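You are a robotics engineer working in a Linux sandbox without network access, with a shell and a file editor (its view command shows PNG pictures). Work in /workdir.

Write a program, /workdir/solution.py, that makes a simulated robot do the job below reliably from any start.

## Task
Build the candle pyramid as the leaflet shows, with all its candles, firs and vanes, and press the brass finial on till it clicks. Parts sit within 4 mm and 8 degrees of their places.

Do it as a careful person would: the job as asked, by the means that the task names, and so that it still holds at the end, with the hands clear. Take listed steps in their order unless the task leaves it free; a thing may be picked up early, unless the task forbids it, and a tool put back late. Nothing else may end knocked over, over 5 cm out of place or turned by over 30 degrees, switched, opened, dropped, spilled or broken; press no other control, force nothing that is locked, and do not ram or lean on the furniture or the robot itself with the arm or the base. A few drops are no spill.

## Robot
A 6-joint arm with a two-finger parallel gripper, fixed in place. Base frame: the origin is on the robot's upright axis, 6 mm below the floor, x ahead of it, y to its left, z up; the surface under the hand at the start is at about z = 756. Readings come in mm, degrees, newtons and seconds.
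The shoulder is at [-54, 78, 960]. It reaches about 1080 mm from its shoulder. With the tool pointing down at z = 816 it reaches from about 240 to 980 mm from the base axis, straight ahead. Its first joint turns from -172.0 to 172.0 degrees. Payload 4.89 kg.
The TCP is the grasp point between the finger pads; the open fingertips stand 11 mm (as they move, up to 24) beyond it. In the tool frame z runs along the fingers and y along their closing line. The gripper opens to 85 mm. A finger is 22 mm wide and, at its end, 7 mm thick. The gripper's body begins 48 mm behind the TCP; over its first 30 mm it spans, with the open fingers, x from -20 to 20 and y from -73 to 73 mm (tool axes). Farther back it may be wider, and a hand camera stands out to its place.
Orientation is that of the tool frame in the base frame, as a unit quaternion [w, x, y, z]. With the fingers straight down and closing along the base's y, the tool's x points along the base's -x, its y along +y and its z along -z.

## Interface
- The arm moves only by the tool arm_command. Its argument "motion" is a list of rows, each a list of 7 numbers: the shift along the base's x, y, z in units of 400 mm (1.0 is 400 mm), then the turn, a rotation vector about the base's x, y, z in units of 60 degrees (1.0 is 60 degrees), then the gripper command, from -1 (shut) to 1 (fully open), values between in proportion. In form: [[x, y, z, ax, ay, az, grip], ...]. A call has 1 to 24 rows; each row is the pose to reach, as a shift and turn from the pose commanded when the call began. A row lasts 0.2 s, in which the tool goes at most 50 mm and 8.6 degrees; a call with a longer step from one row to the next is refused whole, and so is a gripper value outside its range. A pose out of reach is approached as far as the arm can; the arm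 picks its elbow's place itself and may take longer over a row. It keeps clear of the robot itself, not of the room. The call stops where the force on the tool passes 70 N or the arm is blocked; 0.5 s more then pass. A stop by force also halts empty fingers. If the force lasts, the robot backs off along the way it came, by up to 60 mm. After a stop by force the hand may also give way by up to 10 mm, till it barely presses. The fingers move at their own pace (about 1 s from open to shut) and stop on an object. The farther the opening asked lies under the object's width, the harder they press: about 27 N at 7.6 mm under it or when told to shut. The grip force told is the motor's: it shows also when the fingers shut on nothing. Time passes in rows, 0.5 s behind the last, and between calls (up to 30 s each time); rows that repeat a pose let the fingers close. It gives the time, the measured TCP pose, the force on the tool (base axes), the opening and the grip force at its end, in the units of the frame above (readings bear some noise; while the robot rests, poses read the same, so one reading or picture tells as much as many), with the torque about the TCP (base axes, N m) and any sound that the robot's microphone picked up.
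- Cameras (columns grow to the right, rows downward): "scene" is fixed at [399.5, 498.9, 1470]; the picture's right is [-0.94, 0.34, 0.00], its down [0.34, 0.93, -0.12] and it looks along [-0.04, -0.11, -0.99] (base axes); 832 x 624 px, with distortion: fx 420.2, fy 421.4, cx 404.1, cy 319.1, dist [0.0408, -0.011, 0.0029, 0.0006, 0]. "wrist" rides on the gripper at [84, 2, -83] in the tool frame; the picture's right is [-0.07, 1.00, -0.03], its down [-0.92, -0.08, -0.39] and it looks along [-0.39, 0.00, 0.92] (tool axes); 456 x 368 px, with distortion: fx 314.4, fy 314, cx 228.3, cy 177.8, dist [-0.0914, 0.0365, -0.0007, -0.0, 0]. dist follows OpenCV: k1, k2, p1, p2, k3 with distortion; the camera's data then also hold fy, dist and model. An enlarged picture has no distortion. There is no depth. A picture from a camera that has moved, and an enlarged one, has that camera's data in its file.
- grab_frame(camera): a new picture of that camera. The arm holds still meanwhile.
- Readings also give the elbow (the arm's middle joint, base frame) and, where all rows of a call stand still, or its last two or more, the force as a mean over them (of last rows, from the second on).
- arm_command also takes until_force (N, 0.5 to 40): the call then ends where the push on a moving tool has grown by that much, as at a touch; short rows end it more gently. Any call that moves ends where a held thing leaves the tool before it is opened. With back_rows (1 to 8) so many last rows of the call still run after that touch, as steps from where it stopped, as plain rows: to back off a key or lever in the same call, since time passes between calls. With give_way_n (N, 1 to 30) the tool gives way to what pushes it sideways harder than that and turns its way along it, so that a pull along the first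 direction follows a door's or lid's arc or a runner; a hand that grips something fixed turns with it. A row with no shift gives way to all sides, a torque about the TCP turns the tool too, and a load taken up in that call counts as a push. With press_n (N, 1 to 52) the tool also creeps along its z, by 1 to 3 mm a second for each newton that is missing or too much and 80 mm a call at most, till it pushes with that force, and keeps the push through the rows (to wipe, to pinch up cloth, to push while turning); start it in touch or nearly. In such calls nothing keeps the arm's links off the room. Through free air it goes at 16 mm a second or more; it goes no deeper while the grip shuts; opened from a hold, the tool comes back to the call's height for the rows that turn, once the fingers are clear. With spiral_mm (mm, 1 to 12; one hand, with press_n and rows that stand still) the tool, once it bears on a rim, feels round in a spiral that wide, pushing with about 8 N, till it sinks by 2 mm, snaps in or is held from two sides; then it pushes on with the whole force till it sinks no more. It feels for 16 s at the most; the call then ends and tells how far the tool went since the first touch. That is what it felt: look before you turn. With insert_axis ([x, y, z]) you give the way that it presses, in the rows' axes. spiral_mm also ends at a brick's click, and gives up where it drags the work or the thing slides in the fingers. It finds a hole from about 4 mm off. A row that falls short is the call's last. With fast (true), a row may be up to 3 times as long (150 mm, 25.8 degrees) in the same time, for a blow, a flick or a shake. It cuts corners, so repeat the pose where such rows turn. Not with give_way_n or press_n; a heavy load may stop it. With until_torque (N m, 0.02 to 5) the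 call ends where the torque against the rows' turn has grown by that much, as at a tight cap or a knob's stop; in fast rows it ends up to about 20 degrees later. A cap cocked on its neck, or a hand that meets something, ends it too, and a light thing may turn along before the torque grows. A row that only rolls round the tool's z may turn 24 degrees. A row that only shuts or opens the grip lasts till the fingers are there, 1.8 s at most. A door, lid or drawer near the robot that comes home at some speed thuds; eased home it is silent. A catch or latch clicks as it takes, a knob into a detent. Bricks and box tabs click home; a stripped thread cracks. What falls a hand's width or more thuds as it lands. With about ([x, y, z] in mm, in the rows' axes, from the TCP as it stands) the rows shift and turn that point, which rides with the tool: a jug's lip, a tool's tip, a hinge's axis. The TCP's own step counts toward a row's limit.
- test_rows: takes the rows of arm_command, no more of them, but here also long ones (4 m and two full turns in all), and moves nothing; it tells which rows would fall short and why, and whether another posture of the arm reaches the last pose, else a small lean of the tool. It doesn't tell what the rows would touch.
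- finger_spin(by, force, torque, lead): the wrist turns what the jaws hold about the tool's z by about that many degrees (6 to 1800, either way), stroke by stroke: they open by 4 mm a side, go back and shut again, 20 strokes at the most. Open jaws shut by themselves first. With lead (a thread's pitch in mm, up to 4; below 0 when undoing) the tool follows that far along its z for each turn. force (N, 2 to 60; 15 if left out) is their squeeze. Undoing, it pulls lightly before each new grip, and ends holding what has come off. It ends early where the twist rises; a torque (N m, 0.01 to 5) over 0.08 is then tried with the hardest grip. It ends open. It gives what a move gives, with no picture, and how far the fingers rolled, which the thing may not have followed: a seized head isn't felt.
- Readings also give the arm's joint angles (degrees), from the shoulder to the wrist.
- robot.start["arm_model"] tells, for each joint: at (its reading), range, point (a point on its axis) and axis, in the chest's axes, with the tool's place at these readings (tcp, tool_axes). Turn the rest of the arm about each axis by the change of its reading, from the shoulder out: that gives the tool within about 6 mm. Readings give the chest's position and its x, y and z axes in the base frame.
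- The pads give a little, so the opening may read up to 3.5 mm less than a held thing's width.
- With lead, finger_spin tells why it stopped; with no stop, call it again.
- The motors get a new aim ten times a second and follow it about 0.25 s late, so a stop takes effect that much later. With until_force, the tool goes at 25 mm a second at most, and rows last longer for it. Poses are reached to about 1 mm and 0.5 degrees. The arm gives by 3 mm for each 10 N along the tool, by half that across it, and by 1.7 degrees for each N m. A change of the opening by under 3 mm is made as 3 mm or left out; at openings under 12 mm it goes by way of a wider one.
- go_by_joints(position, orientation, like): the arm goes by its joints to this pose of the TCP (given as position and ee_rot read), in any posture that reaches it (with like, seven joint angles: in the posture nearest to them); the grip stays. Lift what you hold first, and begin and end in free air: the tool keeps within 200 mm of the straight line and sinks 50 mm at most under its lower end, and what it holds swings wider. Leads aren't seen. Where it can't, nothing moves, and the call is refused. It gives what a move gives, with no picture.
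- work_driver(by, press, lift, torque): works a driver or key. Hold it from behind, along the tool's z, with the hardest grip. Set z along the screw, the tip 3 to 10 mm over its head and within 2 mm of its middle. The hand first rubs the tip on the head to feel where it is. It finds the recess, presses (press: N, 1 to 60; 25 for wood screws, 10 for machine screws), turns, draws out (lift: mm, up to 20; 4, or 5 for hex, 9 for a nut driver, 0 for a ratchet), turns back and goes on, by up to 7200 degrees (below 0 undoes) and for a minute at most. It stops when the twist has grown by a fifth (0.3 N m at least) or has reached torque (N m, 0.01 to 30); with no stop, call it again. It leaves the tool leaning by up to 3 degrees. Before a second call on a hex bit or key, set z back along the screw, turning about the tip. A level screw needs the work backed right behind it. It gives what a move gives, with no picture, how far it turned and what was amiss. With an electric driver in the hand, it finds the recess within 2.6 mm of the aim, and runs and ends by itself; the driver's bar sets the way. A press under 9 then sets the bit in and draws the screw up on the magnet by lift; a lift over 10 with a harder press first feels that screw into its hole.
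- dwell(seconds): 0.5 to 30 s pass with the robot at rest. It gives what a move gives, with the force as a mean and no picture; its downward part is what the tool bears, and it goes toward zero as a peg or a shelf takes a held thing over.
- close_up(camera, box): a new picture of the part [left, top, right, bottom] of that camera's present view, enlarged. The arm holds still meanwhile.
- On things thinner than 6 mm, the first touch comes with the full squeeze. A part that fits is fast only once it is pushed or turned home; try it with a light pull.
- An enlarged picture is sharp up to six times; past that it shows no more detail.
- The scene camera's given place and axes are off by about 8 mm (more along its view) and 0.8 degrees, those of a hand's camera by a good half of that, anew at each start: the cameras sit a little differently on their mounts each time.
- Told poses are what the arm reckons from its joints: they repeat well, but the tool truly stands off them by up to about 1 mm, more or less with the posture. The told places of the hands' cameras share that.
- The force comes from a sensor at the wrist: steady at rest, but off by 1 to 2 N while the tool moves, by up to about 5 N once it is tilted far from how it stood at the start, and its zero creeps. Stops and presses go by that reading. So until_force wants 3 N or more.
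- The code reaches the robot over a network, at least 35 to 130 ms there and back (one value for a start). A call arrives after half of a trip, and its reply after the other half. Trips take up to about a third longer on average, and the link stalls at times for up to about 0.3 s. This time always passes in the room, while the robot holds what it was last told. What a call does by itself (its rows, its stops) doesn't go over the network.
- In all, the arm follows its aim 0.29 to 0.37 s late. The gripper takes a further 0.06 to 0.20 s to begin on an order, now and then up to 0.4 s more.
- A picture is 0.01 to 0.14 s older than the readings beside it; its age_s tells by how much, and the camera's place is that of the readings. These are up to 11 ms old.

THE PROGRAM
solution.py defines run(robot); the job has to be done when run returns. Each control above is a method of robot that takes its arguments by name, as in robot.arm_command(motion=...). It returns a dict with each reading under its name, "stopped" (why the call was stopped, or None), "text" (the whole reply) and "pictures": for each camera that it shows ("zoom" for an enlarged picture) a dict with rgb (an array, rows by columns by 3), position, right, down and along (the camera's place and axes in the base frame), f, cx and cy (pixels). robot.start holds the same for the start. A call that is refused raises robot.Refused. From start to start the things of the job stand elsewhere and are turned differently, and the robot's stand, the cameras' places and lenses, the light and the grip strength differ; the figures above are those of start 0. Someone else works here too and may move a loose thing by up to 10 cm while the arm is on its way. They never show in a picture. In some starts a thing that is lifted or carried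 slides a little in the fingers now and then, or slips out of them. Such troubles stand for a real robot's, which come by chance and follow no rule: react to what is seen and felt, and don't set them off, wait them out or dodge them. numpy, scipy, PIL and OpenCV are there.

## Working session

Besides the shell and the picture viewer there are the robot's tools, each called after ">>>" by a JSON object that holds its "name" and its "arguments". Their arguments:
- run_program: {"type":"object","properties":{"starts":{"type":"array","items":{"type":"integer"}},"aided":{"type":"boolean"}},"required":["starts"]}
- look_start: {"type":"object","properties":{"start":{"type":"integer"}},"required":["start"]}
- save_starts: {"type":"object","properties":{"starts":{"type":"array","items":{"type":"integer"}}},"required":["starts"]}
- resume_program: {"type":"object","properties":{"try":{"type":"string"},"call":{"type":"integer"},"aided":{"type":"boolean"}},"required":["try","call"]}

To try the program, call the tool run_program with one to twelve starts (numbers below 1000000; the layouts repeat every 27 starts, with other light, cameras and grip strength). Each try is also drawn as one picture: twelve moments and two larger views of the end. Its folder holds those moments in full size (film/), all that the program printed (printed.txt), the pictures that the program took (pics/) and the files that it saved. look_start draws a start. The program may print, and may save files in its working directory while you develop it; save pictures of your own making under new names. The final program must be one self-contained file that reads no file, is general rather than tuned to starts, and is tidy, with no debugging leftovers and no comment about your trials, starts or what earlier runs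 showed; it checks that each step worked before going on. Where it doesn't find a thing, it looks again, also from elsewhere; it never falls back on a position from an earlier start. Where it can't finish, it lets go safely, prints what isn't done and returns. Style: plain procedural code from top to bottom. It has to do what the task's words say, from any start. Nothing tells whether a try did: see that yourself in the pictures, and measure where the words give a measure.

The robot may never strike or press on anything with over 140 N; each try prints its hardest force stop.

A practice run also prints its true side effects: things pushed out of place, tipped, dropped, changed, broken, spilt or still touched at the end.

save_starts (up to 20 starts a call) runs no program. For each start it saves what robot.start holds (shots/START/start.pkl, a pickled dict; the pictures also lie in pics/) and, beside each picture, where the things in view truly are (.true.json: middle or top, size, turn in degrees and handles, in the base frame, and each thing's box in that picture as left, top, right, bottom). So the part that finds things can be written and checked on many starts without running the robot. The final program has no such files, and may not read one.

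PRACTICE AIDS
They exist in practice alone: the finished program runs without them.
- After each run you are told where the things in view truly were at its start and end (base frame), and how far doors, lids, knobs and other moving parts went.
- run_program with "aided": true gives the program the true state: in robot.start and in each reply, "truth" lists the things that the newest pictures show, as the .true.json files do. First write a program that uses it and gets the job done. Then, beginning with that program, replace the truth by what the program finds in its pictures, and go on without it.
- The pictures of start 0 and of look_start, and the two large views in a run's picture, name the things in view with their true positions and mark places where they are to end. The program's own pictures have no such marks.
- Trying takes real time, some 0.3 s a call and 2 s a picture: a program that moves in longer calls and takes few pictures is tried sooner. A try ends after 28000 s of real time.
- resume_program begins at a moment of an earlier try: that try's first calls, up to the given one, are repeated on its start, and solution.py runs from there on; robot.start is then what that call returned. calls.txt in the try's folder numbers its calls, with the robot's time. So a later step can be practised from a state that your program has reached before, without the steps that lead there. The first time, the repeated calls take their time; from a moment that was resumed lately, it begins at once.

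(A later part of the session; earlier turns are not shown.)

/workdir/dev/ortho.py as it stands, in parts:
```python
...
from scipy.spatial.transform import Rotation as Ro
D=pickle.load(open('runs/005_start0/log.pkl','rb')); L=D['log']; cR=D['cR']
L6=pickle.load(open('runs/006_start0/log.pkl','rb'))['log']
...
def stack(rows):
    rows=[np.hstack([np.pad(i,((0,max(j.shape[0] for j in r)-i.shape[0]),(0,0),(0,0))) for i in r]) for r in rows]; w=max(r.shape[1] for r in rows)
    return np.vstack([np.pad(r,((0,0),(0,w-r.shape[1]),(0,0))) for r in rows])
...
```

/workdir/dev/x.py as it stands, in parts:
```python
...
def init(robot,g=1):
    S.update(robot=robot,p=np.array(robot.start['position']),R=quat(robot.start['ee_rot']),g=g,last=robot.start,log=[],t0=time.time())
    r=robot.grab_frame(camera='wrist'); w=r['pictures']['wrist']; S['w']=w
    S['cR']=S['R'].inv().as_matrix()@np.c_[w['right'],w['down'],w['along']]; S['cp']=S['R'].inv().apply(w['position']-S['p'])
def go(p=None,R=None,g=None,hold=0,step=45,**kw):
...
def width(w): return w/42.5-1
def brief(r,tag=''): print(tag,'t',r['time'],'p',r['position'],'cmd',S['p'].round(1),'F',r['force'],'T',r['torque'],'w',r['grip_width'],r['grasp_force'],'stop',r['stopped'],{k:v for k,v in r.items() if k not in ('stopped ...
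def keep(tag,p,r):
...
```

View /workdir/dev/a.png

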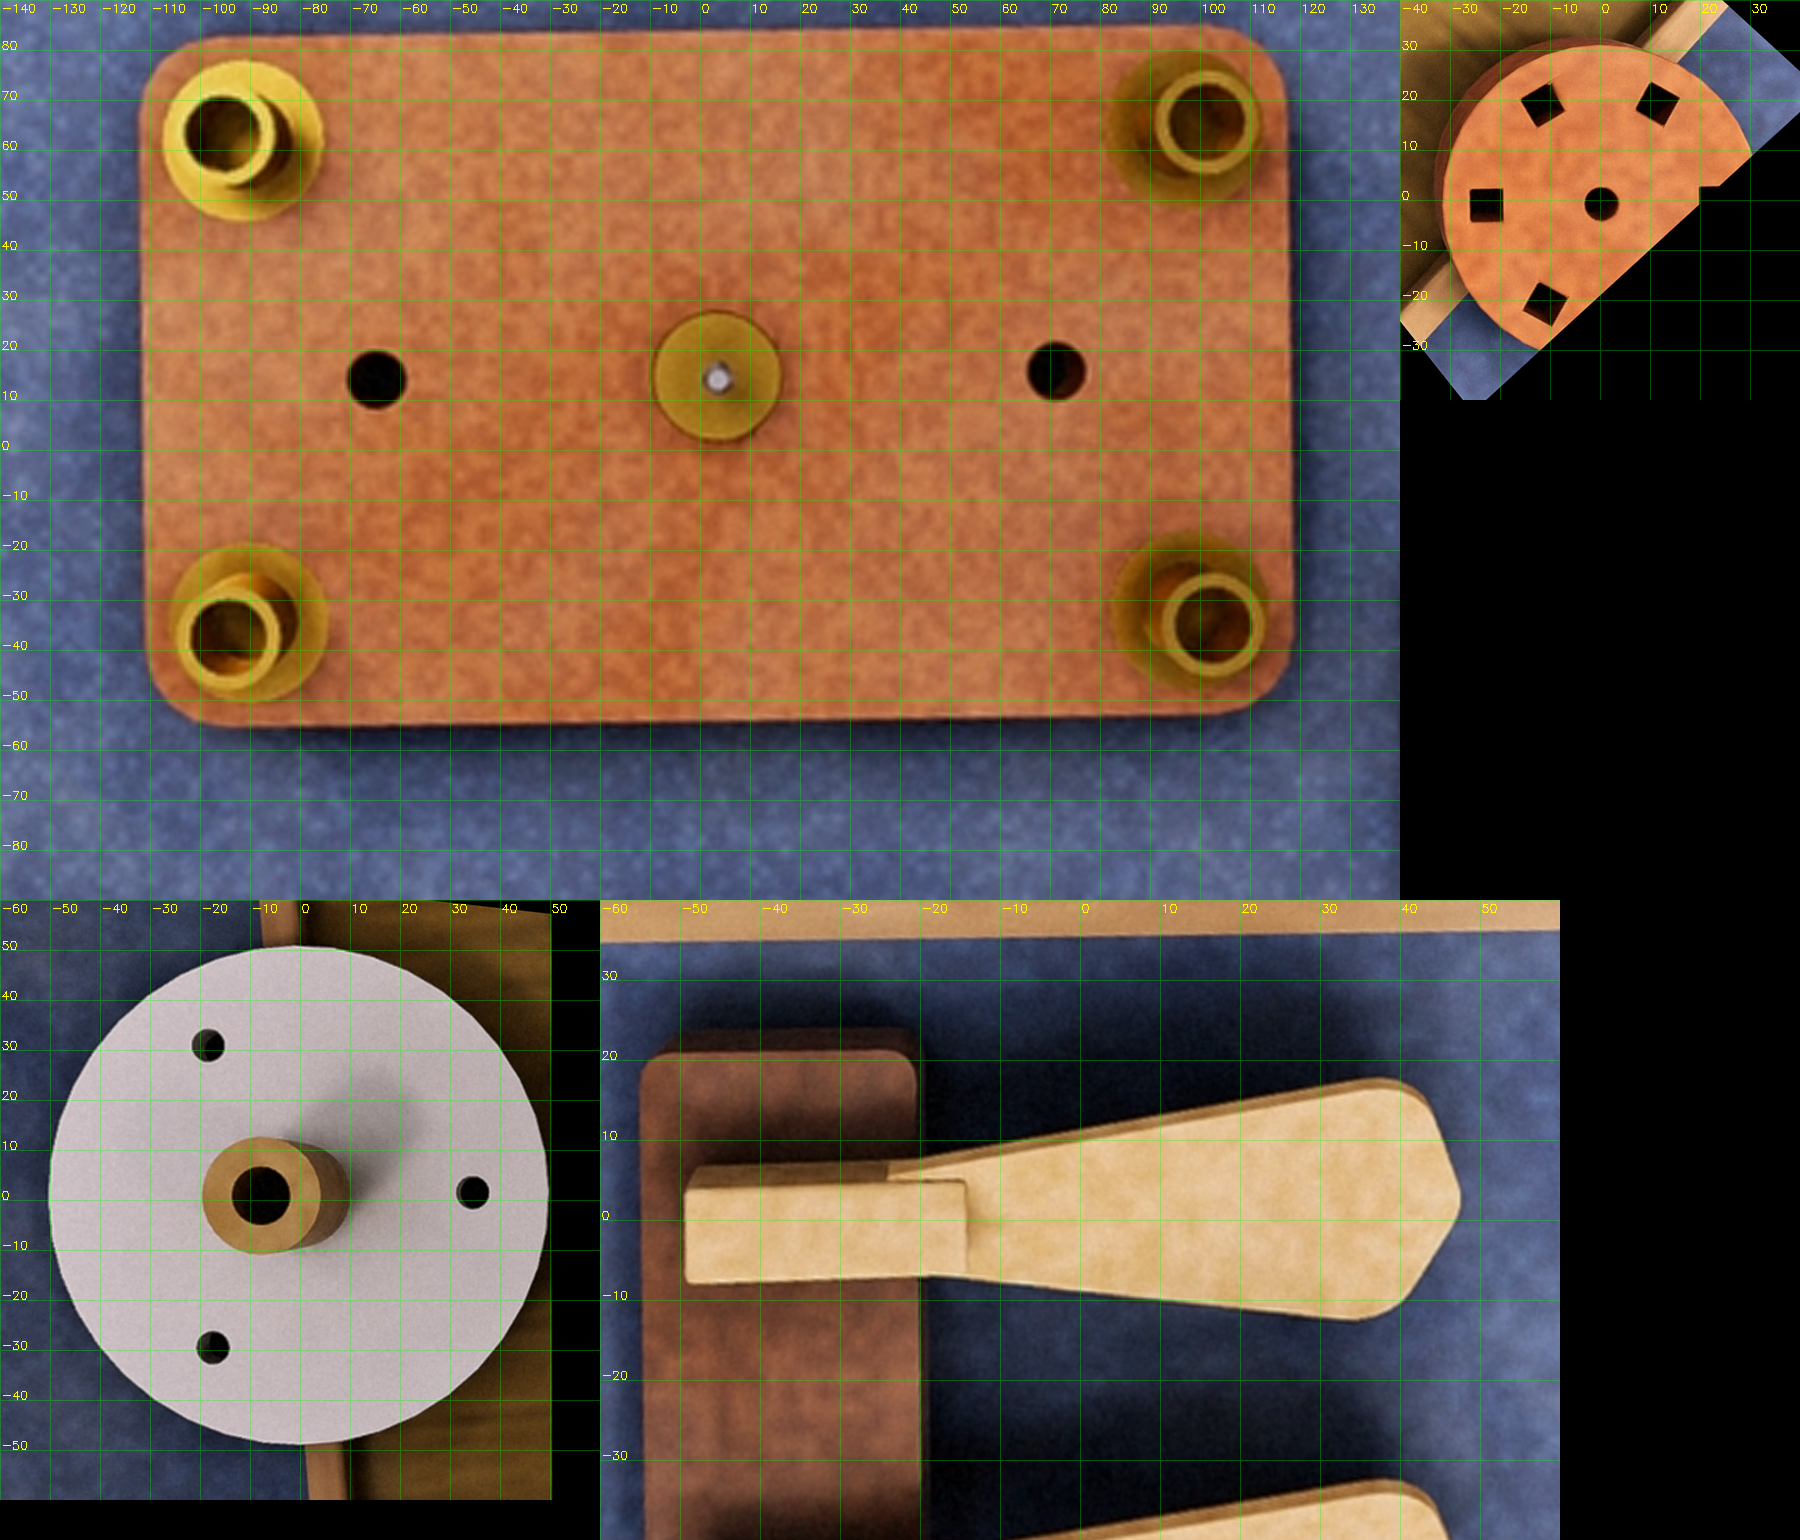

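>>> {"name": "save_starts", "arguments": {"starts": [27,28,29,30,56,57,1001]}}

```text
shots/27: start.pkl, pics/000_scene.true.json, pics/000_wrist.true.json
shots/28: start.pkl, pics/000_scene.true.json, pics/000_wrist.true.json
shots/29: start.pkl, pics/000_scene.true.json, pics/000_wrist.true.json
shots/30: start.pkl, pics/000_scene.true.json, pics/000_wrist.true.json
shots/56: start.pkl, pics/000_scene.true.json, pics/000_wrist.true.json
shots/57: start.pkl, pics/000_scene.true.json, pics/000_wrist.true.json
shots/1001: start.pkl, pics/000_scene.true.json, pics/000_wrist.true.json
```

```bash
cd /workdir; python3 -c "
import json,numpy as np,pickle
for s in list(range(31))+[56,57,1001]:
    T=json.load(open(f'shots/{s}/pics/000_scene.true.json'))['things']
    d=pickle.load(open(f'shots/{s}/start.pkl','rb'))
    print(s,' '.join(t['name'].split()[-1][:2]+'%d'%np.hypot(t['centre'][0]-60,t['centre'][1]) for t in T[:14]),'yaw',T[-1]['yaw'],'z',T[4]['foot_top_z'][0],T[4]['size'][0],d['arm_model']['point'][0][:2],d['chest position'][2])
"
```

```text
0 ca714 ca739 ca766 ca793 tu451 fi750 fi739 fi870 sh774 pi804 pi826 cr904 hu540 va408 yaw 167.0 z 764.0 94.0 [60.0, 0.0] 960.1
1 ca755 ca765 ca817 ca850 tu583 fi854 fi655 fi592 sh808 pi845 pi886 cr957 hu637 va512 yaw 173.0 z 750.0 94.0 [60.0, 0.0] 960.0
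2 ca789 ca840 ca870 ca886 tu596 fi712 fi1075 fi747 sh952 pi902 pi867 cr1063 hu697 va533 yaw 176.0 z 761.0 94.0 [60.0, 0.0] 960.0
3 ca737 ca769 ca802 ca837 tu556 fi741 fi708 fi692 sh829 pi790 pi869 cr907 hu602 va510 yaw 176.0 z 763.0 96.0 [60.0, 0.0] 960.0
4 ca783 ca820 ca849 ca880 tu601 fi907 fi677 sh821 pi882 pi919 cr958 hu646 va508 va553 yaw 171.0 z 757.0 95.0 [60.0, 0.0] 960.1
5 ca754 ca779 ca806 ca831 tu503 fi676 fi742 fi760 sh889 pi848 pi817 cr893 hu601 va428 yaw 171.0 z 760.0 98.0 [60.0, 0.0] 960.1
6 ca824 ca840 ca866 ca910 tu595 fi724 fi1005 fi958 sh873 pi903 pi935 cr1031 hu623 va425 yaw -178.0 z 747.0 92.0 [60.0, 0.0] 959.9
7 ca743 ca770 ca819 ca835 tu527 fi913 fi667 fi832 sh860 pi840 pi774 cr962 hu600 va516 yaw 179.0 z 764.0 94.0 [60.0, 0.0] 960.0
8 ca701 ca724 ca749 ca786 tu462 fi598 fi828 fi648 sh764 pi742 pi792 cr924 hu524 va305 yaw 166.0 z 761.0 94.0 [60.0, 0.0] 960.0
9 ca736 ca774 ca802 ca811 tu528 fi643 fi809 fi705 sh810 pi840 pi858 cr996 hu558 va366 yaw -169.0 z 754.0 96.0 [60.0, 0.0] 959.9
10 ca785 ca812 ca841 ca871 tu543 fi941 fi755 fi709 sh914 pi876 pi843 cr1011 hu627 va494 yaw 177.0 z 755.0 95.0 [60.0, 0.0] 960.0
11 ca720 ca731 ca771 ca799 tu446 fi623 fi631 fi813 sh853 pi784 pi794 cr876 hu545 va395 yaw 179.0 z 748.0 97.0 [60.0, 0.0] 960.0
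12 ca658 ca684 ca712 ca755 tu421 fi821 fi635 fi678 sh701 pi747 pi780 cr848 hu497 va326 yaw -174.0 z 759.0 93.0 [60.0, 0.0] 960.0
13 ca742 ca764 ca771 ca813 tu500 fi721 fi635 fi888 sh812 pi778 pi858 cr887 hu558 va406 yaw 165.0 z 766.0 93.0 [60.0, 0.0] 959.9
14 ca687 ca715 ca721 ca775 tu495 fi592 fi453 fi869 sh798 pi776 pi744 cr826 hu558 va425 yaw 166.0 z 758.0 93.0 [60.0, 0.0] 960.2
15 ca784 ca828 ca866 ca891 tu582 fi641 fi506 fi958 sh868 pi891 pi929 cr1019 hu656 va526 yaw 174.0 z 754.0 96.0 [60.0, 0.0] 960.2
16 ca791 ca818 ca847 ca879 tu547 fi923 fi849 fi924 sh831 pi885 pi922 cr1000 hu652 va431 yaw 166.0 z 753.0 99.0 [60.0, 0.0] 960.0
17 ca720 ca761 ca784 ca832 tu509 fi754 fi795 fi894 sh768 pi824 pi862 cr925 hu592 va403 yaw -171.0 z 748.0 97.0 [60.0, 0.0] 960.0
18 ca771 ca821 ca849 ca868 tu536 fi653 fi666 fi687 sh939 pi890 pi860 cr1013 hu610 va455 yaw 165.0 z 750.0 100.0 [60.0, 0.0] 960.1
19 ca738 ca748 ca801 ca834 tu548 fi743 fi508 fi637 sh772 pi806 pi867 cr968 hu594 va508 yaw -168.0 z 766.0 94.0 [60.0, 0.0] 960.1
20 ca682 ca682 ca735 ca772 tu483 fi729 fi569 fi603 sh755 pi714 pi804 cr907 hu490 va344 yaw 169.0 z 759.0 93.0 [60.0, 0.0] 960.0
21 ca765 ca803 ca823 ca871 tu602 fi610 fi704 fi805 sh836 pi862 pi903 cr1043 hu667 va549 yaw -173.0 z 762.0 95.0 [60.0, 0.0] 960.0
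22 ca727 ca781 ca796 ca850 tu531 fi707 fi689 fi861 sh800 pi848 pi884 cr997 hu621 va422 yaw -172.0 z 749.0 97.0 [60.0, 0.0] 960.1
23 ca704 ca734 ca766 ca799 tu482 fi699 fi615 fi616 sh738 pi795 pi833 cr960 hu520 va470 yaw -178.0 z 755.0 94.0 [60.0, 0.0] 960.0
24 ca798 ca822 ca849 ca851 tu538 fi886 fi614 fi721 sh923 pi890 pi854 cr1007 hu633 va459 yaw 167.0 z 765.0 97.0 [60.0, 0.0] 959.9
25 ca812 ca842 ca873 ca905 tu594 fi840 fi715 fi785 sh944 pi903 pi867 cr1013 hu702 va552 yaw 178.0 z 759.0 95.0 [60.0, 0.0] 960.1
26 ca701 ca745 ca766 ca809 tu514 fi593 fi719 fi542 sh780 pi804 pi843 cr944 hu564 va480 yaw 168.0 z 760.0 94.0 [60.0, 0.0] 959.8
27 ca714 ca739 ca766 ca793 tu451 fi750 fi739 fi870 sh774 pi804 pi826 cr904 hu540 va408 yaw 167.0 z 764.0 94.0 [60.0, 0.0] 960.3
28 ca755 ca765 ca817 ca850 tu583 fi854 fi655 fi593 sh808 pi845 pi886 cr957 hu637 va512 yaw 173.0 z 750.0 94.0 [60.0, 0.0] 960.0
29 ca789 ca840 ca870 ca886 tu596 fi712 fi747 sh952 pi902 pi867 cr1063 hu697 va533 va577 yaw 176.0 z 761.0 94.0 [60.0, 0.0] 959.9
30 ca737 ca769 ca802 ca837 tu556 fi742 fi708 fi692 sh829 pi790 pi869 cr907 hu602 va510 yaw 176.0 z 763.0 96.0 [60.0, 0.0] 960.1
56 ca789 ca840 ca870 ca887 tu596 fi712 fi1075 fi747 sh953 pi902 pi867 cr1063 hu698 va533 yaw 176.0 z 761.0 94.0 [60.0, 0.0] 959.9
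57 ca737 ca769 ca802 ca837 tu556 fi742 fi708 fi692 sh829 pi790 pi869 cr907 hu602 va510 yaw 176.0 z 763.0 96.0 [60.0, 0.0] 960.1
1001 ca789 ca840 ca870 ca887 tu596 fi712 fi1075 fi747 sh953 pi902 pi867 cr1063 hu698 va533 yaw 176.0 z 761.0 94.0 [60.0, 0.0] 960.0
```

```bash
cd /workdir
mkdir -p src; cat > src/10_basics.py <<'E'
"""Builds the candle pyramid: finds every part with the hand camera, plans a grasp, fits it and checks it."""
import itertools

import cv2
import numpy as np
from scipy.optimize import least_squares
from scipy.spatial.transform import Rotation

# Lengths are in mm and angles in degrees. A pose is a 4 x 4 matrix.
X, Y, Z = np.eye(3)
S = {}  # what is known of the robot and the work


# ---------------------------------------------------------------- poses

def shift(x=0.0, y=0.0, z=0.0):
    pose = np.eye(4)
    pose[:3, 3] = x, y, z
    return pose


def turn(vector):
    pose = np.eye(4)
    pose[:3, :3] = cv2.Rodrigues(np.radians(vector))[0]
    return pose


def inv(pose):
    return np.linalg.inv(pose)


def carry(pose, points):
    return np.asarray(points) @ pose[:3, :3].T + pose[:3, 3]


def norm(vectors):
    return np.sqrt((np.asarray(vectors) ** 2).sum(-1))


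def unit(vectors):
    return vectors / np.maximum(norm(vectors), 1e-9)[..., None]


def wrap(angle, period=360):
    return (angle + period / 2) % period - period / 2


def bearing(vector):
    return np.degrees(np.arctan2(vector[1], vector[0]))


def angle_between(a, b):
    return np.degrees(np.arccos(np.clip((unit(a) * unit(b)).sum(-1), -1, 1)))


def turn_between(a, b):
    return Rotation.from_matrix(b[:3, :3] @ a[:3, :3].T).as_rotvec(degrees=True)


def turn_about(point, vector):
    return shift(*point) @ turn(vector) @ shift(*-np.asarray(point))


def level(pose):
    """The pose with the same place and heading, stood upright."""
    return shift(*pose[:3, 3]) @ turn(Z * bearing(pose[:3, 0]))


def line(a, b, step=45.0):
    """Poses from a (left out) straight to b, no farther apart than one row may go."""
    way, twist = b[:3, 3] - a[:3, 3], turn_between(a, b)
    count = int(max(1, np.ceil(norm(way) / step), np.ceil(norm(twist) / 8)))
    return [shift(*way * t) @ turn_about(a[:3, 3], twist * t) @ a for t in np.arange(1, count + 1) / count]


# ---------------------------------------------------------------- the arm's geometry

def read_arm(start):
    model = start["arm_model"]
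    point, axis = np.array(model["point"]), np.array(model["axis"])
    S["shoulder"] = point[0] + start["chest position"]
    S["offset"] = (point[5] - point[0]) @ axis[1]
    S["upper"], S["fore"] = norm(np.cross(point[[3, 4]] - point[[1, 3]], axis[1]))
    S["wrist"] = abs((point[6] - point[5]) @ axis[5])
    S["hand"] = (np.array(model["tcp"]) - point[5]) @ axis[6]
    S["limits"] = np.delete(model["range"], 2, axis=0)


def posture(poses):
    """Joint angles for tool poses (elbow up), the stretch that the arm has to spare, and the wrist's axes."""
    poses = np.asarray(poses).reshape(-1, 4, 4)
    x, z = poses[:, :3, 0], poses[:, :3, 2]
    centre = poses[:, :3, 3] - S["hand"] * z - S["shoulder"]
    pan = np.arctan2(centre[:, 1], centre[:, 0]) - np.arcsin(np.minimum(1, S["offset"] / norm(centre[:, :2])))
    ahead = np.c_[np.cos(pan), np.sin(pan), 0 * pan]
    side = np.cross(Z, ahead)
    link = unit(np.cross(side, z))
    joint = centre + S["wrist"] * link
    out, up = (joint * ahead).sum(1), joint[:, 2]
    span, a, b = np.hypot(out, up), S["upper"], S["fore"]
    elbow = np.arccos(np.clip((span ** 2 - a * a - b * b) / (2 * a * b), -1, 1))
    lift = np.arctan2(out, up) - np.arctan2(b * np.sin(elbow), a + b * np.cos(elbow))
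    bend = lift + elbow + np.arctan2(link[:, 2], -(link * ahead).sum(1))
    swing = np.arccos(np.clip((side * z).sum(1), -1, 1))
    roll = np.arctan2((np.cross(link, x) * z).sum(1), (link * x).sum(1))
    return np.degrees(np.c_[pan, lift, elbow, bend, swing, roll]), a + b - span, side, link


def pose_at(joints):
    pan, lift, elbow, bend, swing, roll = joints
    return (shift(*S["shoulder"]) @ turn(Z * pan) @ turn(Y * lift) @ shift(0, S["offset"], S["upper"])
            @ turn(Y * elbow) @ shift(z=S["fore"]) @ turn(-Y * bend) @ shift(x=S["wrist"])
            @ turn(X * (90 - swing)) @ turn(Y * 180) @ turn(Z * roll) @ shift(z=S["hand"]))


def reachable(poses, spare=1.0):
    joints, stretch, _, _ = posture(poses)
    inside = ((joints > S["limits"][:, 0] + 2) & (joints < S["limits"][:, 1] - 2)).all(1)
    unfolded = (joints[:, 2] < 152) & (joints[:, 1] > -40) & (abs(joints[:, 4] - 90) < 65)
    return inside & unfolded & (stretch >= spare)


def drawn_in(pose, spare):
    """The pose, moved level toward the robot as far as it takes to leave that much stretch to spare."""
    for _ in range(12):
        short = spare - posture(pose)[1][0]
        if short < 0.02:
            break
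        pose = shift(*unit((S["shoulder"] - pose[:3, 3])[:2]) * short) @ pose
    return pose


def sweep(a, b):
    """Poses from a (left out) to b with all joints turning evenly."""
    first, last = posture([a, b])[0]
    fine = np.array([pose_at(first + (last - first) * t) for t in np.linspace(0, 1, 13)])
    pace = max(max(norm(q[:3, 3] - p[:3, 3]) / 45, norm(turn_between(p, q)) / 7.8) for p, q in zip(fine, fine[1:]))
    count = max(1, int(np.ceil(12 * pace)))
    return [pose_at(first + (last - first) * t) for t in np.arange(1, count) / count] + [b]


E
cat > dev/t_mat.py <<'E'
exec(open('src/10_basics.py').read())
import pickle,json
from PIL import Image
np.set_printoptions(suppress=True,precision=1,linewidth=200)
d=pickle.load(open('shots/0/start.pkl','rb')); read_arm(d); print({k:v for k,v in S.items() if k!='limits'})
for p in pickle.load(open('runs/005_start0/log.pkl','rb'))['log'][::9]:
    r=p['read']; T=shift(*r['position']); T[:3,:3]=Rotation.from_quat(r['ee_rot'],scalar_first=True).as_matrix()
    q=posture(T)[0][0]; print(q-np.delete(r['joint angles'],2),abs(pose_at(q)-T).max())
def view_of(p):
    K=np.array([[p['f'],0,p['cx']],[0,p.get('fy',p['f']),p['cy']],[0,0,1]]); K2=K.copy();K2[1,1]=p['f']
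    T=shift(*p['position']);T[:3,:3]=np.c_[p['right'],p['down'],p['along']]
    return dict(rgb=cv2.undistort(p['rgb'],K,p['dist'],None,K2),K=K2,cam=T)
def plan(v,T,size,mm):
    H=v['K']@(inv(v['cam'])@T)[:3][:,[0,1,3]]@np.diag([mm,mm,1])
    return cv2.warpPerspective(v['rgb'],H,size,flags=cv2.WARP_INVERSE_MAP|cv2.INTER_LINEAR)
ims=[]
for s in range(27):
    d=pickle.load(open(f'shots/{s}/start.pkl','rb')); v=view_of(d['pictures']['scene'])
    tr=json.load(open(f'shots/{s}/pics/000_scene.true.json'))['things']; z=max(t['foot_top_z'][0] for t in tr[:5])
    o=plan(v,shift(-400,-400,760),(200,200),8).astype('f')+8
    blue=np.log(o[...,2]/o[...,0]); blue=np.clip((blue-np.median(blue[o.sum(2)>30])-0.1)/0.25,0,1)*(o.sum(2)>100)
    best=(-1,)
    gx,gy=np.meshgrid(*[np.arange(-55,56)*8.]*2)
    for yaw in range(-90,90,3):
        u=abs(gx*np.cos(np.radians(yaw))+gy*np.sin(np.radians(yaw)));w=abs(-gx*np.sin(np.radians(yaw))+gy*np.cos(np.radians(yaw)))
        e=np.maximum(u-335,w-140); k=(e<0)/(e<0).sum()-((e>0)&(e<45))/((e>0)&(e<45)).sum()
        r=cv2.filter2D(blue,-1,k.astype('f'),borderType=0); _,m,_,at=cv2.minMaxLoc(r); best=max(best,(m,yaw,at))
    m,yaw,at=best; print(s,round(m,2),yaw,wrap(tr[-1]['yaw'],180),np.array(at)*8-400,end=' | ')
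    M=shift(*(np.array(at)*8-400),z)@turn(Z*wrap(tr[-1]['yaw'],180))
    if d['pictures']['scene']['position'][1]>0:
        im=plan(v,M@shift(-500,-250),(500,300),2)[::-1].copy()
        for x in range(0,500,50): im[:,x]=im[:,x]//2+np.uint8([0,120,0])
        for y in range(25,300,50): im[y]=im[y]//2+np.uint8([0,120,0])
        cv2.putText(im,str(s),(3,20),0,.7,(255,0,0),2); ims.append(im)
Image.fromarray(np.vstack([np.hstack(ims[i:i+4]) for i in range(0,16,4)])).save('dev/a.png')
E
python3 dev/t_mat.py
```

```text
{'shoulder': array([ 60. ,   0.1, 960.1]), 'offset': np.float64(133.94298), 'upper': np.float64(425.00814270644616), 'fore': np.float64(391.95244879900474), 'wrist': np.float64(99.9841), 'hand': np.float64(242.08610000000002)}
[ 0.1  0.1 -0.  -0.3  0.1 -0. ] 0.5787359279792099
[-0.   0.   0.  -0.1 -0.1 -0. ] 0.5934124401197778
[ -0.1   0.   -0.1 -24.7  -0.    0. ] 75.45756778386993
[ 0.   0.1  0.  11.4 -0.   0. ] 32.186019533942044
[-0.1  0.   0.   3.4 -0.  -0. ] 9.490081857127961
[ 0.   0.2 -0.4 32.8  0.  -0. ] 129.10018381736825
[ 0.   0.1 -0.1  0.5  0.  -0. ] 2.416395524869131
[-0.1 -0.   0.  26.2  0.  -0. ] 97.82277576946672
0 0.48 -15 -13.0 [536 408] | 1 0.46 -90 -7.0 [-96 864] | 2 0.43 -90 -4.0 [  32 -112] | 3 0.5 -51 -4.0 [-80 -72] | 4 0.47 -9 -9.0 [536 544] | 5 0.48 -84 -9.0 [-256  872] | 6 0.42 -48 2.0 [-112  416] | 7 0.42 -3 -1.0 [392 648] | 8 0.44 -15 -14.0 [560 344] | 9 0.45 12 11.0 [440 952] | 10 0.44 -6 -3.0 [512 568] | 11 0.46 0 -1.0 [456 504] | 12 0.53 6 6.0 [352 520] | 13 0.51 57 -15.0 [-136 -184] | 14 0.44 -15 -14.0 [520 440] | 15 0.46 0 -6.0 [ 536 1056] | 16 0.51 -87 -14.0 [-160  864] | 17 0.46 9 9.0 [328 608] | 18 0.52 -81 -15.0 [-176  872] | 19 0.44 12 12.0 [240 680] | 20 0.51 -12 -11.0 [512 424] | 21 0.46 6 7.0 [304 688] | 22 0.45 9 8.0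 [352 608] | 23 0.49 0 2.0 [344 608] | 24 0.52 69 -13.0 [   8 -136] | 25 0.4 -3 -2.0 [480 640] | 26 0.52 -12 -12.0 [496 520] | 
```

View /workdir/dev/a.png

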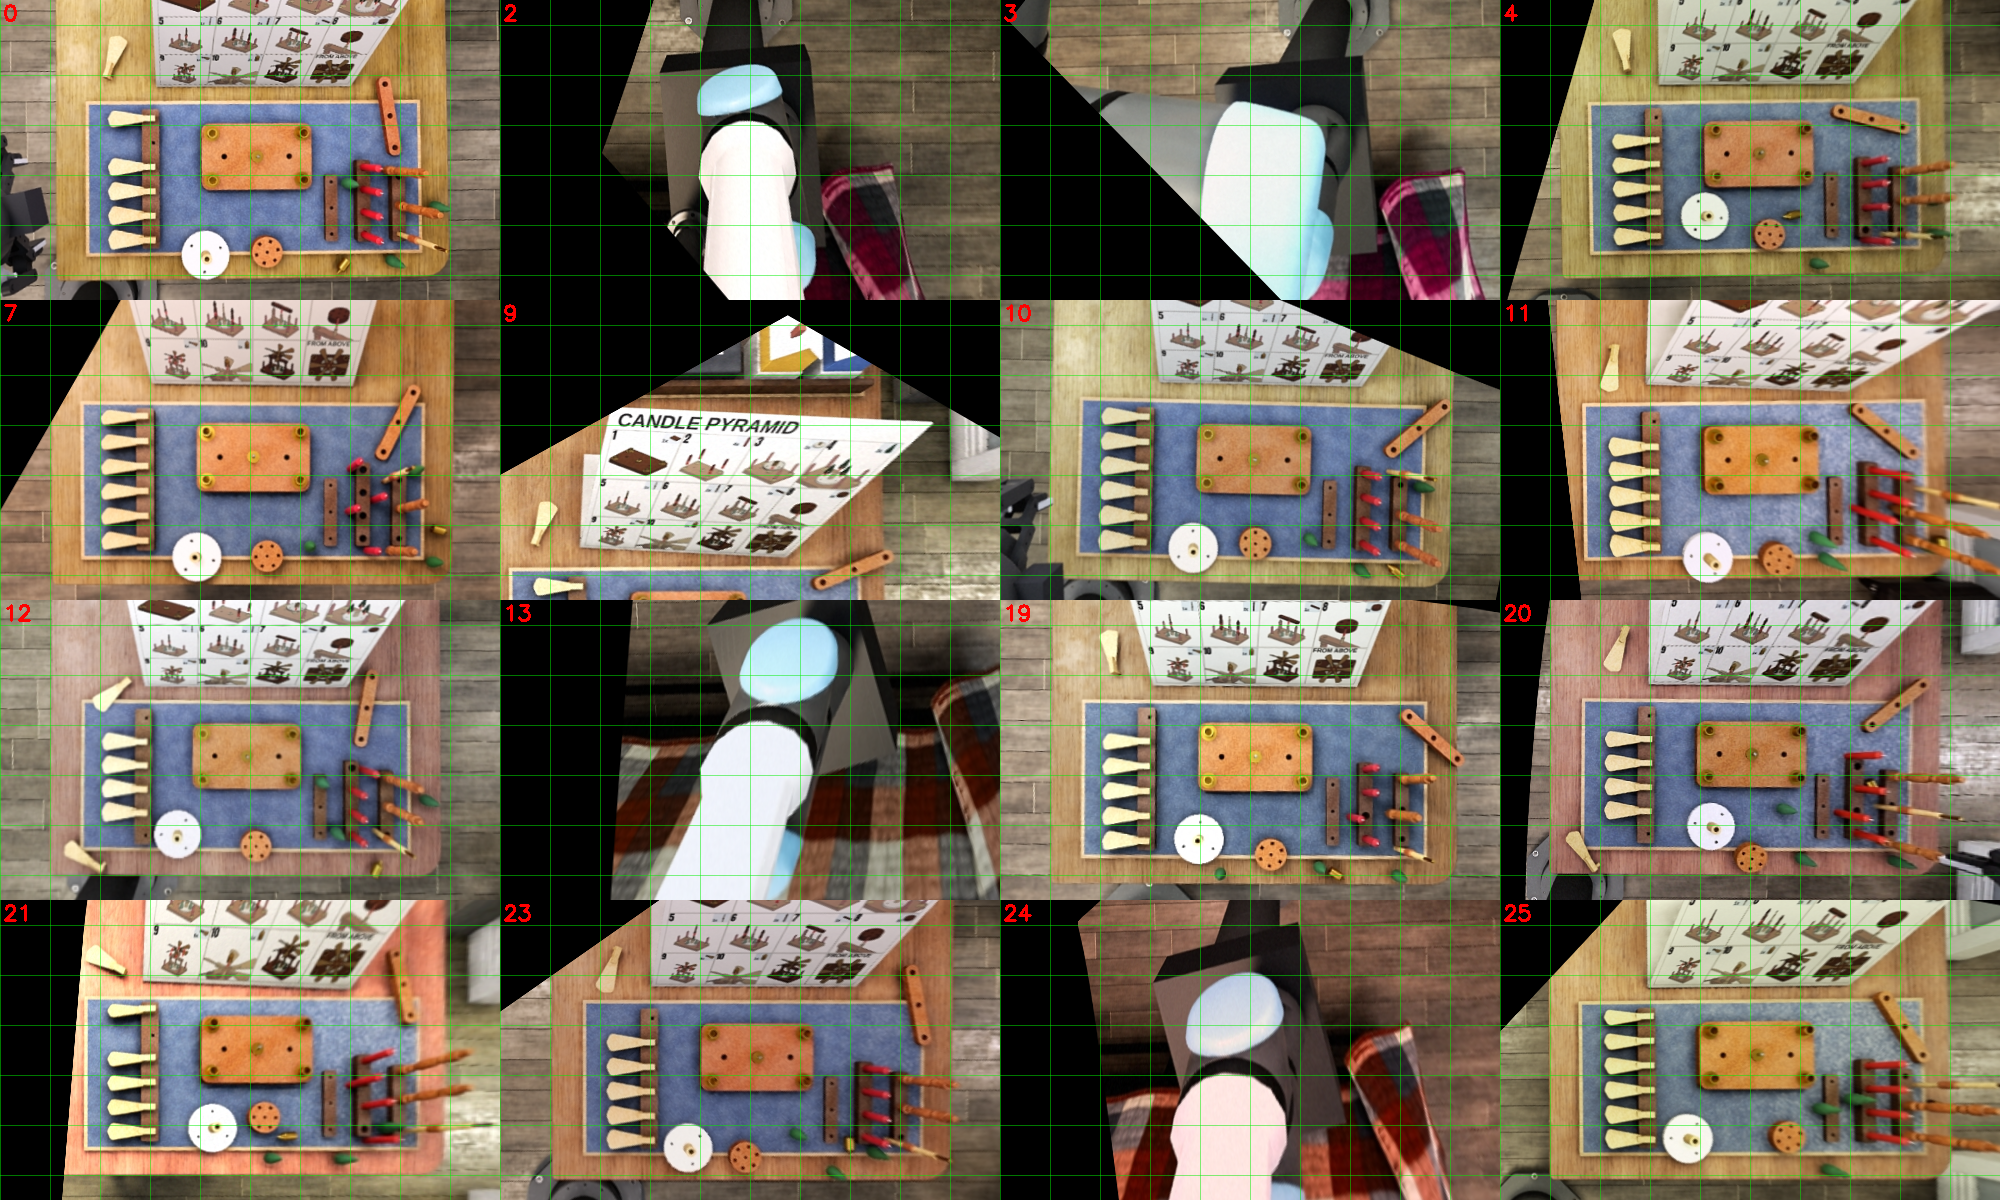

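```bash
cd /workdir; df -h . | tail -1; sed -i 's/bend = lift + elbow + np.arctan2/bend = lift + elbow - np.arctan2/' src/10_basics.py
cat > src/30_robot.py <<'E'
# ---------------------------------------------------------------- moving and taking pictures

def note(reply):
    tool = shift(*reply["position"])
    tool[:3, :3] = Rotation.from_quat(np.roll(reply["ee_rot"], -1)).as_matrix()
    S.update(tool=tool, width=reply["grip_width"])
    return reply


def follow(path, rest=1, **options):
    """Moves the tool through the poses. The reply's "stopped" says why, if it did not get to the end."""
    path = list(path) + [path[-1]] * rest
    for part in np.array_split(np.array(path), -(-len(path) // 24)):
        here = S["tool"]
        rows = [[*(pose[:3, 3] - here[:3, 3]) / 400, *turn_between(here, pose) / 60, S["grip"] / 42.5 - 1]
                for pose in part]
        reply = note(S["robot"].arm_command(motion=np.round(rows, 7).tolist(), **options))
        if "out of reach" in reply["text"]:
            reply["stopped"] = reply["stopped"] or "out of reach"
        if reply["stopped"]:
            break
    return reply


def set_grip(opening, rest=1):
    S["grip"] = float(np.clip(opening, 0, 85))
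    return follow([S["tool"]], rest)


def camera_pose(picture):
    pose = shift(*picture["position"])
    pose[:3, :3] = Rotation.from_matrix(np.c_[picture["right"], picture["down"], picture["along"]]).as_matrix()
    return pose


def snap(points=None, margin=0.0, camera="wrist"):
    """A picture without distortion, enlarged to show the points and a margin (mm) round them."""
    lens = S["lenses"][camera]
    size = np.array(lens["rgb"].shape[1::-1], float)
    low, high = 0 * size, size
    if points is not None:
        local = carry(inv(S["tool"] @ S["mount"]), points)
        depth = np.maximum(local[:, 2:], 30)
        flat = np.clip(local[:, :2] / depth, -1.2, 1.2)
        spots = flat * (1 + lens["dist"][0] * norm(flat)[:, None] ** 2) * lens["f"] + [lens["cx"], lens["cy"]]
        pad = margin * lens["f"] / depth
        low, high = np.clip((spots - pad).min(0), 0, size), np.clip((spots + pad).max(0), 0, size)
        half = size * max(((high - low) / size).max(), 1 / 6) / 2
        middle = np.clip((low + high) / 2, half, size - half)
        low, high = middle - half, middle + half
    picture = S["robot"].close_up(camera=camera, box=[int(round(k)) for k in (*low, *high)])["pictures"]["zoom"]
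    view = {"rgb": picture["rgb"], "f": picture["f"], "centre": np.array([picture["cx"], picture["cy"]]),
            "eye": camera_pose(picture)}
    if camera == "wrist":
        tool = view["eye"] @ inv(S["told mount"])
        view.update(tool=tool, eye=tool @ S["mount"], width=S["width"])
    return view


def project(view, points):
    local = carry(inv(view["eye"]), points)
    return local[..., :2] / np.maximum(local[..., 2:], 1) * view["f"] + view["centre"], local[..., 2]


def in_picture(view, spots, border=3):
    return ((spots > border) & (spots < np.array(view["rgb"].shape[1::-1]) - 1 - border)).all(-1)


def sample(image, spots):
    """The image's values at an array of pixel places with two leading axes."""
    return cv2.remap(image, spots.astype(np.float32), None, cv2.INTER_LINEAR, borderMode=cv2.BORDER_REPLICATE)


def pointing_down(yaw):
    return turn(Z * yaw) @ turn(Y * 180)


def viewpoint(target, distance, yaw, lean=(0, 0)):
    """A tool pose from which the hand camera has the target in its free upper middle; it leans out where need be."""
    ray = S["mount"][:3, :3] @ unit(np.array([0, -0.12, 1]))
    upright = pointing_down(yaw) @ turn([*lean, 0])
    sight = upright[:3, :3] @ ray
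    eye = target - sight * distance
    for _ in range(30):
        wanted = unit(target - eye)
        tool = turn(unit(np.cross(sight, wanted)) * angle_between(sight, wanted)) @ upright
        tool[:3, 3] = eye - carry(tool, S["mount"][:3, 3])
        short = 20 - posture(tool)[1][0]
        if short < 2:
            break
        eye = eye + unit((S["shoulder"] - eye) * [1, 1, 0]) * short * 0.6
    return tool


E
cat > src/50_survey.py <<'E'
# ---------------------------------------------------------------- surveying the table

TABLE_HEIGHT = 756.0  # roughly; the pictures give the true one


def mat_guesses(view):
    """Poses where an orange plate lies in a blue mat on a table that is not blue, the likeliest first."""
    cell, cells = 8.0, np.arange(-140, 141)
    ground = np.stack([*np.meshgrid(cells * cell, cells * cell), np.full((len(cells),) * 2, TABLE_HEIGHT + 12)], -1)
    spots, _ = project(view, ground)
    colour = sample(view["rgb"], spots) + np.float32(8)
    seen = (in_picture(view, spots) & (norm(ground[..., :2]) > 220)).astype(np.float32)
    blue = np.clip(np.log(colour[..., 2] / colour[..., 0]), -1.0, 0.3) * seen
    x, y = np.meshgrid(*[np.arange(-52, 53) * cell] * 2)
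    guesses = []
    for yaw in range(-180, 180, 3):
        cos, sin = np.cos(np.radians(yaw)), np.sin(np.radians(yaw))
        u, v = x * cos + y * sin, y * cos - x * sin
        mat, plate = np.maximum(abs(u) - 330, abs(v) - 148), np.maximum(abs(u - 10) - 105, abs(v - 42) - 62)
        means = []
        for zone in (plate < -8, (plate > 12) & (plate < 45), (mat < 0) & (plate > 12), (mat > 5) & (mat < 35)):
            kernel = (zone / zone.sum()).astype(np.float32)
            share = cv2.filter2D(seen, -1, kernel, borderType=cv2.BORDER_CONSTANT)
            mean = cv2.filter2D(blue, -1, kernel, borderType=cv2.BORDER_CONSTANT) / np.maximum(share, 0.01)
            means.append(np.where(share > 0.45, mean, np.nan))
        score = np.nan_to_num(np.maximum(means[1] - means[0], 0) * np.maximum(means[2] - means[3], 0))
        best = np.unravel_index(score.argmax(), score.shape)
        guesses.append((np.sqrt(score[best]), shift(*ground[best] - 4 * Z) @ turn(Z * yaw)))
    distinct = []
    for score, pose in sorted(guesses, key=lambda guess: -guess[0]):
        if score > 0.2 and all(norm(pose[:3, 3] - other[:3, 3]) > 200 for _, other in distinct):
            distinct.append((score, pose))
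    return distinct


E
cat > dev/t_mat.py <<'E'
import glob
for f in sorted(glob.glob('src/*.py')): exec(open(f).read())
import pickle,json,time
for s in list(range(31))+[56,57]:
    d=pickle.load(open(f'shots/{s}/start.pkl','rb')); p=d['pictures']['scene']
    K=np.array([[p['f'],0,p['cx']],[0,p.get('fy',p['f']),p['cy']],[0,0,1]])
    v=dict(rgb=cv2.undistort(p['rgb'],K,p['dist']),f=p['f'],centre=K[:2,2],eye=camera_pose(p))
    tr=json.load(open(f'shots/{s}/pics/000_scene.true.json'))['things']; t=time.time()
    print(s,wrap(tr[-1]['yaw'],180),[(round(float(a),2),*T[:2,3].tolist(),round(bearing(T[:3,0]))) for a,T in mat_guesses(v)][:2],round(time.time()-t,1))
E
python3 dev/t_mat.py
```

```text
/dev/vda        252G  1.7G   80G   3% /
0 -13.0 [(0.95, 536.0, 400.0, -12), (0.31, 888.0, 616.0, -132)] 2.9
1 -7.0 [(0.61, 464.0, 552.0, -6), (0.36, 192.0, 376.0, -120)] 2.9
2 -4.0 [(0.77, 520.0, 592.0, -3), (0.27, 144.0, -424.0, -72)] 2.9
3 -4.0 [(0.77, 392.0, 608.0, -3), (0.27, 568.0, 808.0, -84)] 2.9
4 -9.0 [(0.76, 528.0, 536.0, -9), (0.3, 744.0, 1104.0, -42)] 2.9
5 -9.0 [(0.63, 528.0, 424.0, -9), (0.32, 728.0, 128.0, 93)] 2.8
6 2.0 [(0.6, 496.0, 536.0, 0), (0.29, -168.0, 144.0, 54)] 2.8
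7 -1.0 [(0.89, 392.0, 632.0, 0), (0.32, 208.0, 464.0, 90)] 2.8
8 -14.0 [(0.56, 544.0, 344.0, -15), (0.32, 208.0, 200.0, -126)] 2.8
9 11.0 [(0.83, 368.0, 584.0, 12), (0.35, -120.0, -864.0, -93)] 2.8
10 -3.0 [(0.72, 504.0, 560.0, -3), (0.24, 792.0, 824.0, -138)] 2.8
11 -1.0 [(0.88, 448.0, 496.0, 0), (0.32, 272.0, 320.0, 90)] 2.8
12 6.0 [(0.66, 328.0, 512.0, 6), (0.4, -816.0, -760.0, 54)] 2.8
13 -15.0 [(0.87, 584.0, 360.0, -15), (0.41, -344.0, -168.0, 147)] 2.9
14 -14.0 [(0.43, 512.0, 440.0, -12), (0.33, 272.0, 320.0, 168)] 2.7
15 -6.0 [(0.53, 528.0, 608.0, -6), (0.29, 184.0, 432.0, -159)] 2.8
16 -14.0 [(0.46, 560.0, 440.0, -15), (0.27, 216.0, 312.0, -150)] 2.8
17 9.0 [(0.59, 328.0, 600.0, 9), (0.37, 104.0, 352.0, -102)] 2.8
18 -15.0 [(0.58, 600.0, 360.0, -15), (0.25, 264.0, 256.0, -153)] 2.7
19 12.0 [(0.84, 240.0, 672.0, 12), (0.33, 72.0, -352.0, -99)] 2.7
20 -11.0 [(0.74, 488.0, 424.0, -12), (0.25, 496.0, 1104.0, 129)] 2.8
21 7.0 [(0.84, 304.0, 688.0, 6), (0.28, 640.0, 936.0, 63)] 2.8
22 8.0 [(0.54, 352.0, 600.0, 9), (0.35, 104.0, 384.0, -168)] 2.8
23 2.0 [(0.93, 344.0, 600.0, 3), (0.39, -512.0, -312.0, -111)] 2.8
24 -13.0 [(0.85, 624.0, 416.0, -12), (0.5, 472.0, 616.0, 78)] 2.8
25 -2.0 [(0.75, 472.0, 632.0, 0), (0.44, -128.0, -696.0, -132)] 2.8
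26 -12.0 [(0.86, 488.0, 512.0, -12), (0.37, -1024.0, -432.0, 69)] 2.8
27 -13.0 [(0.81, 560.0, 416.0, -12), (0.26, -184.0, -368.0, 30)] 2.9
28 -7.0 [(0.83, 448.0, 576.0, -9), (0.32, 752.0, 1104.0, 75)] 2.9
29 -4.0 [(0.54, 528.0, 600.0, -3), (0.33, -72.0, 464.0, -69)] 2.8
30 -4.0 [(0.65, 416.0, 600.0, -6), (0.23, 600.0, 768.0, -84)] 2.8
56 -4.0 [(0.81, 536.0, 576.0, -6), (0.36, 368.0, 768.0, 90)] 2.8
57 -4.0 [(0.57, 392.0, 584.0, -3), (0.35, 152.0, 384.0, -108)] 2.8
```

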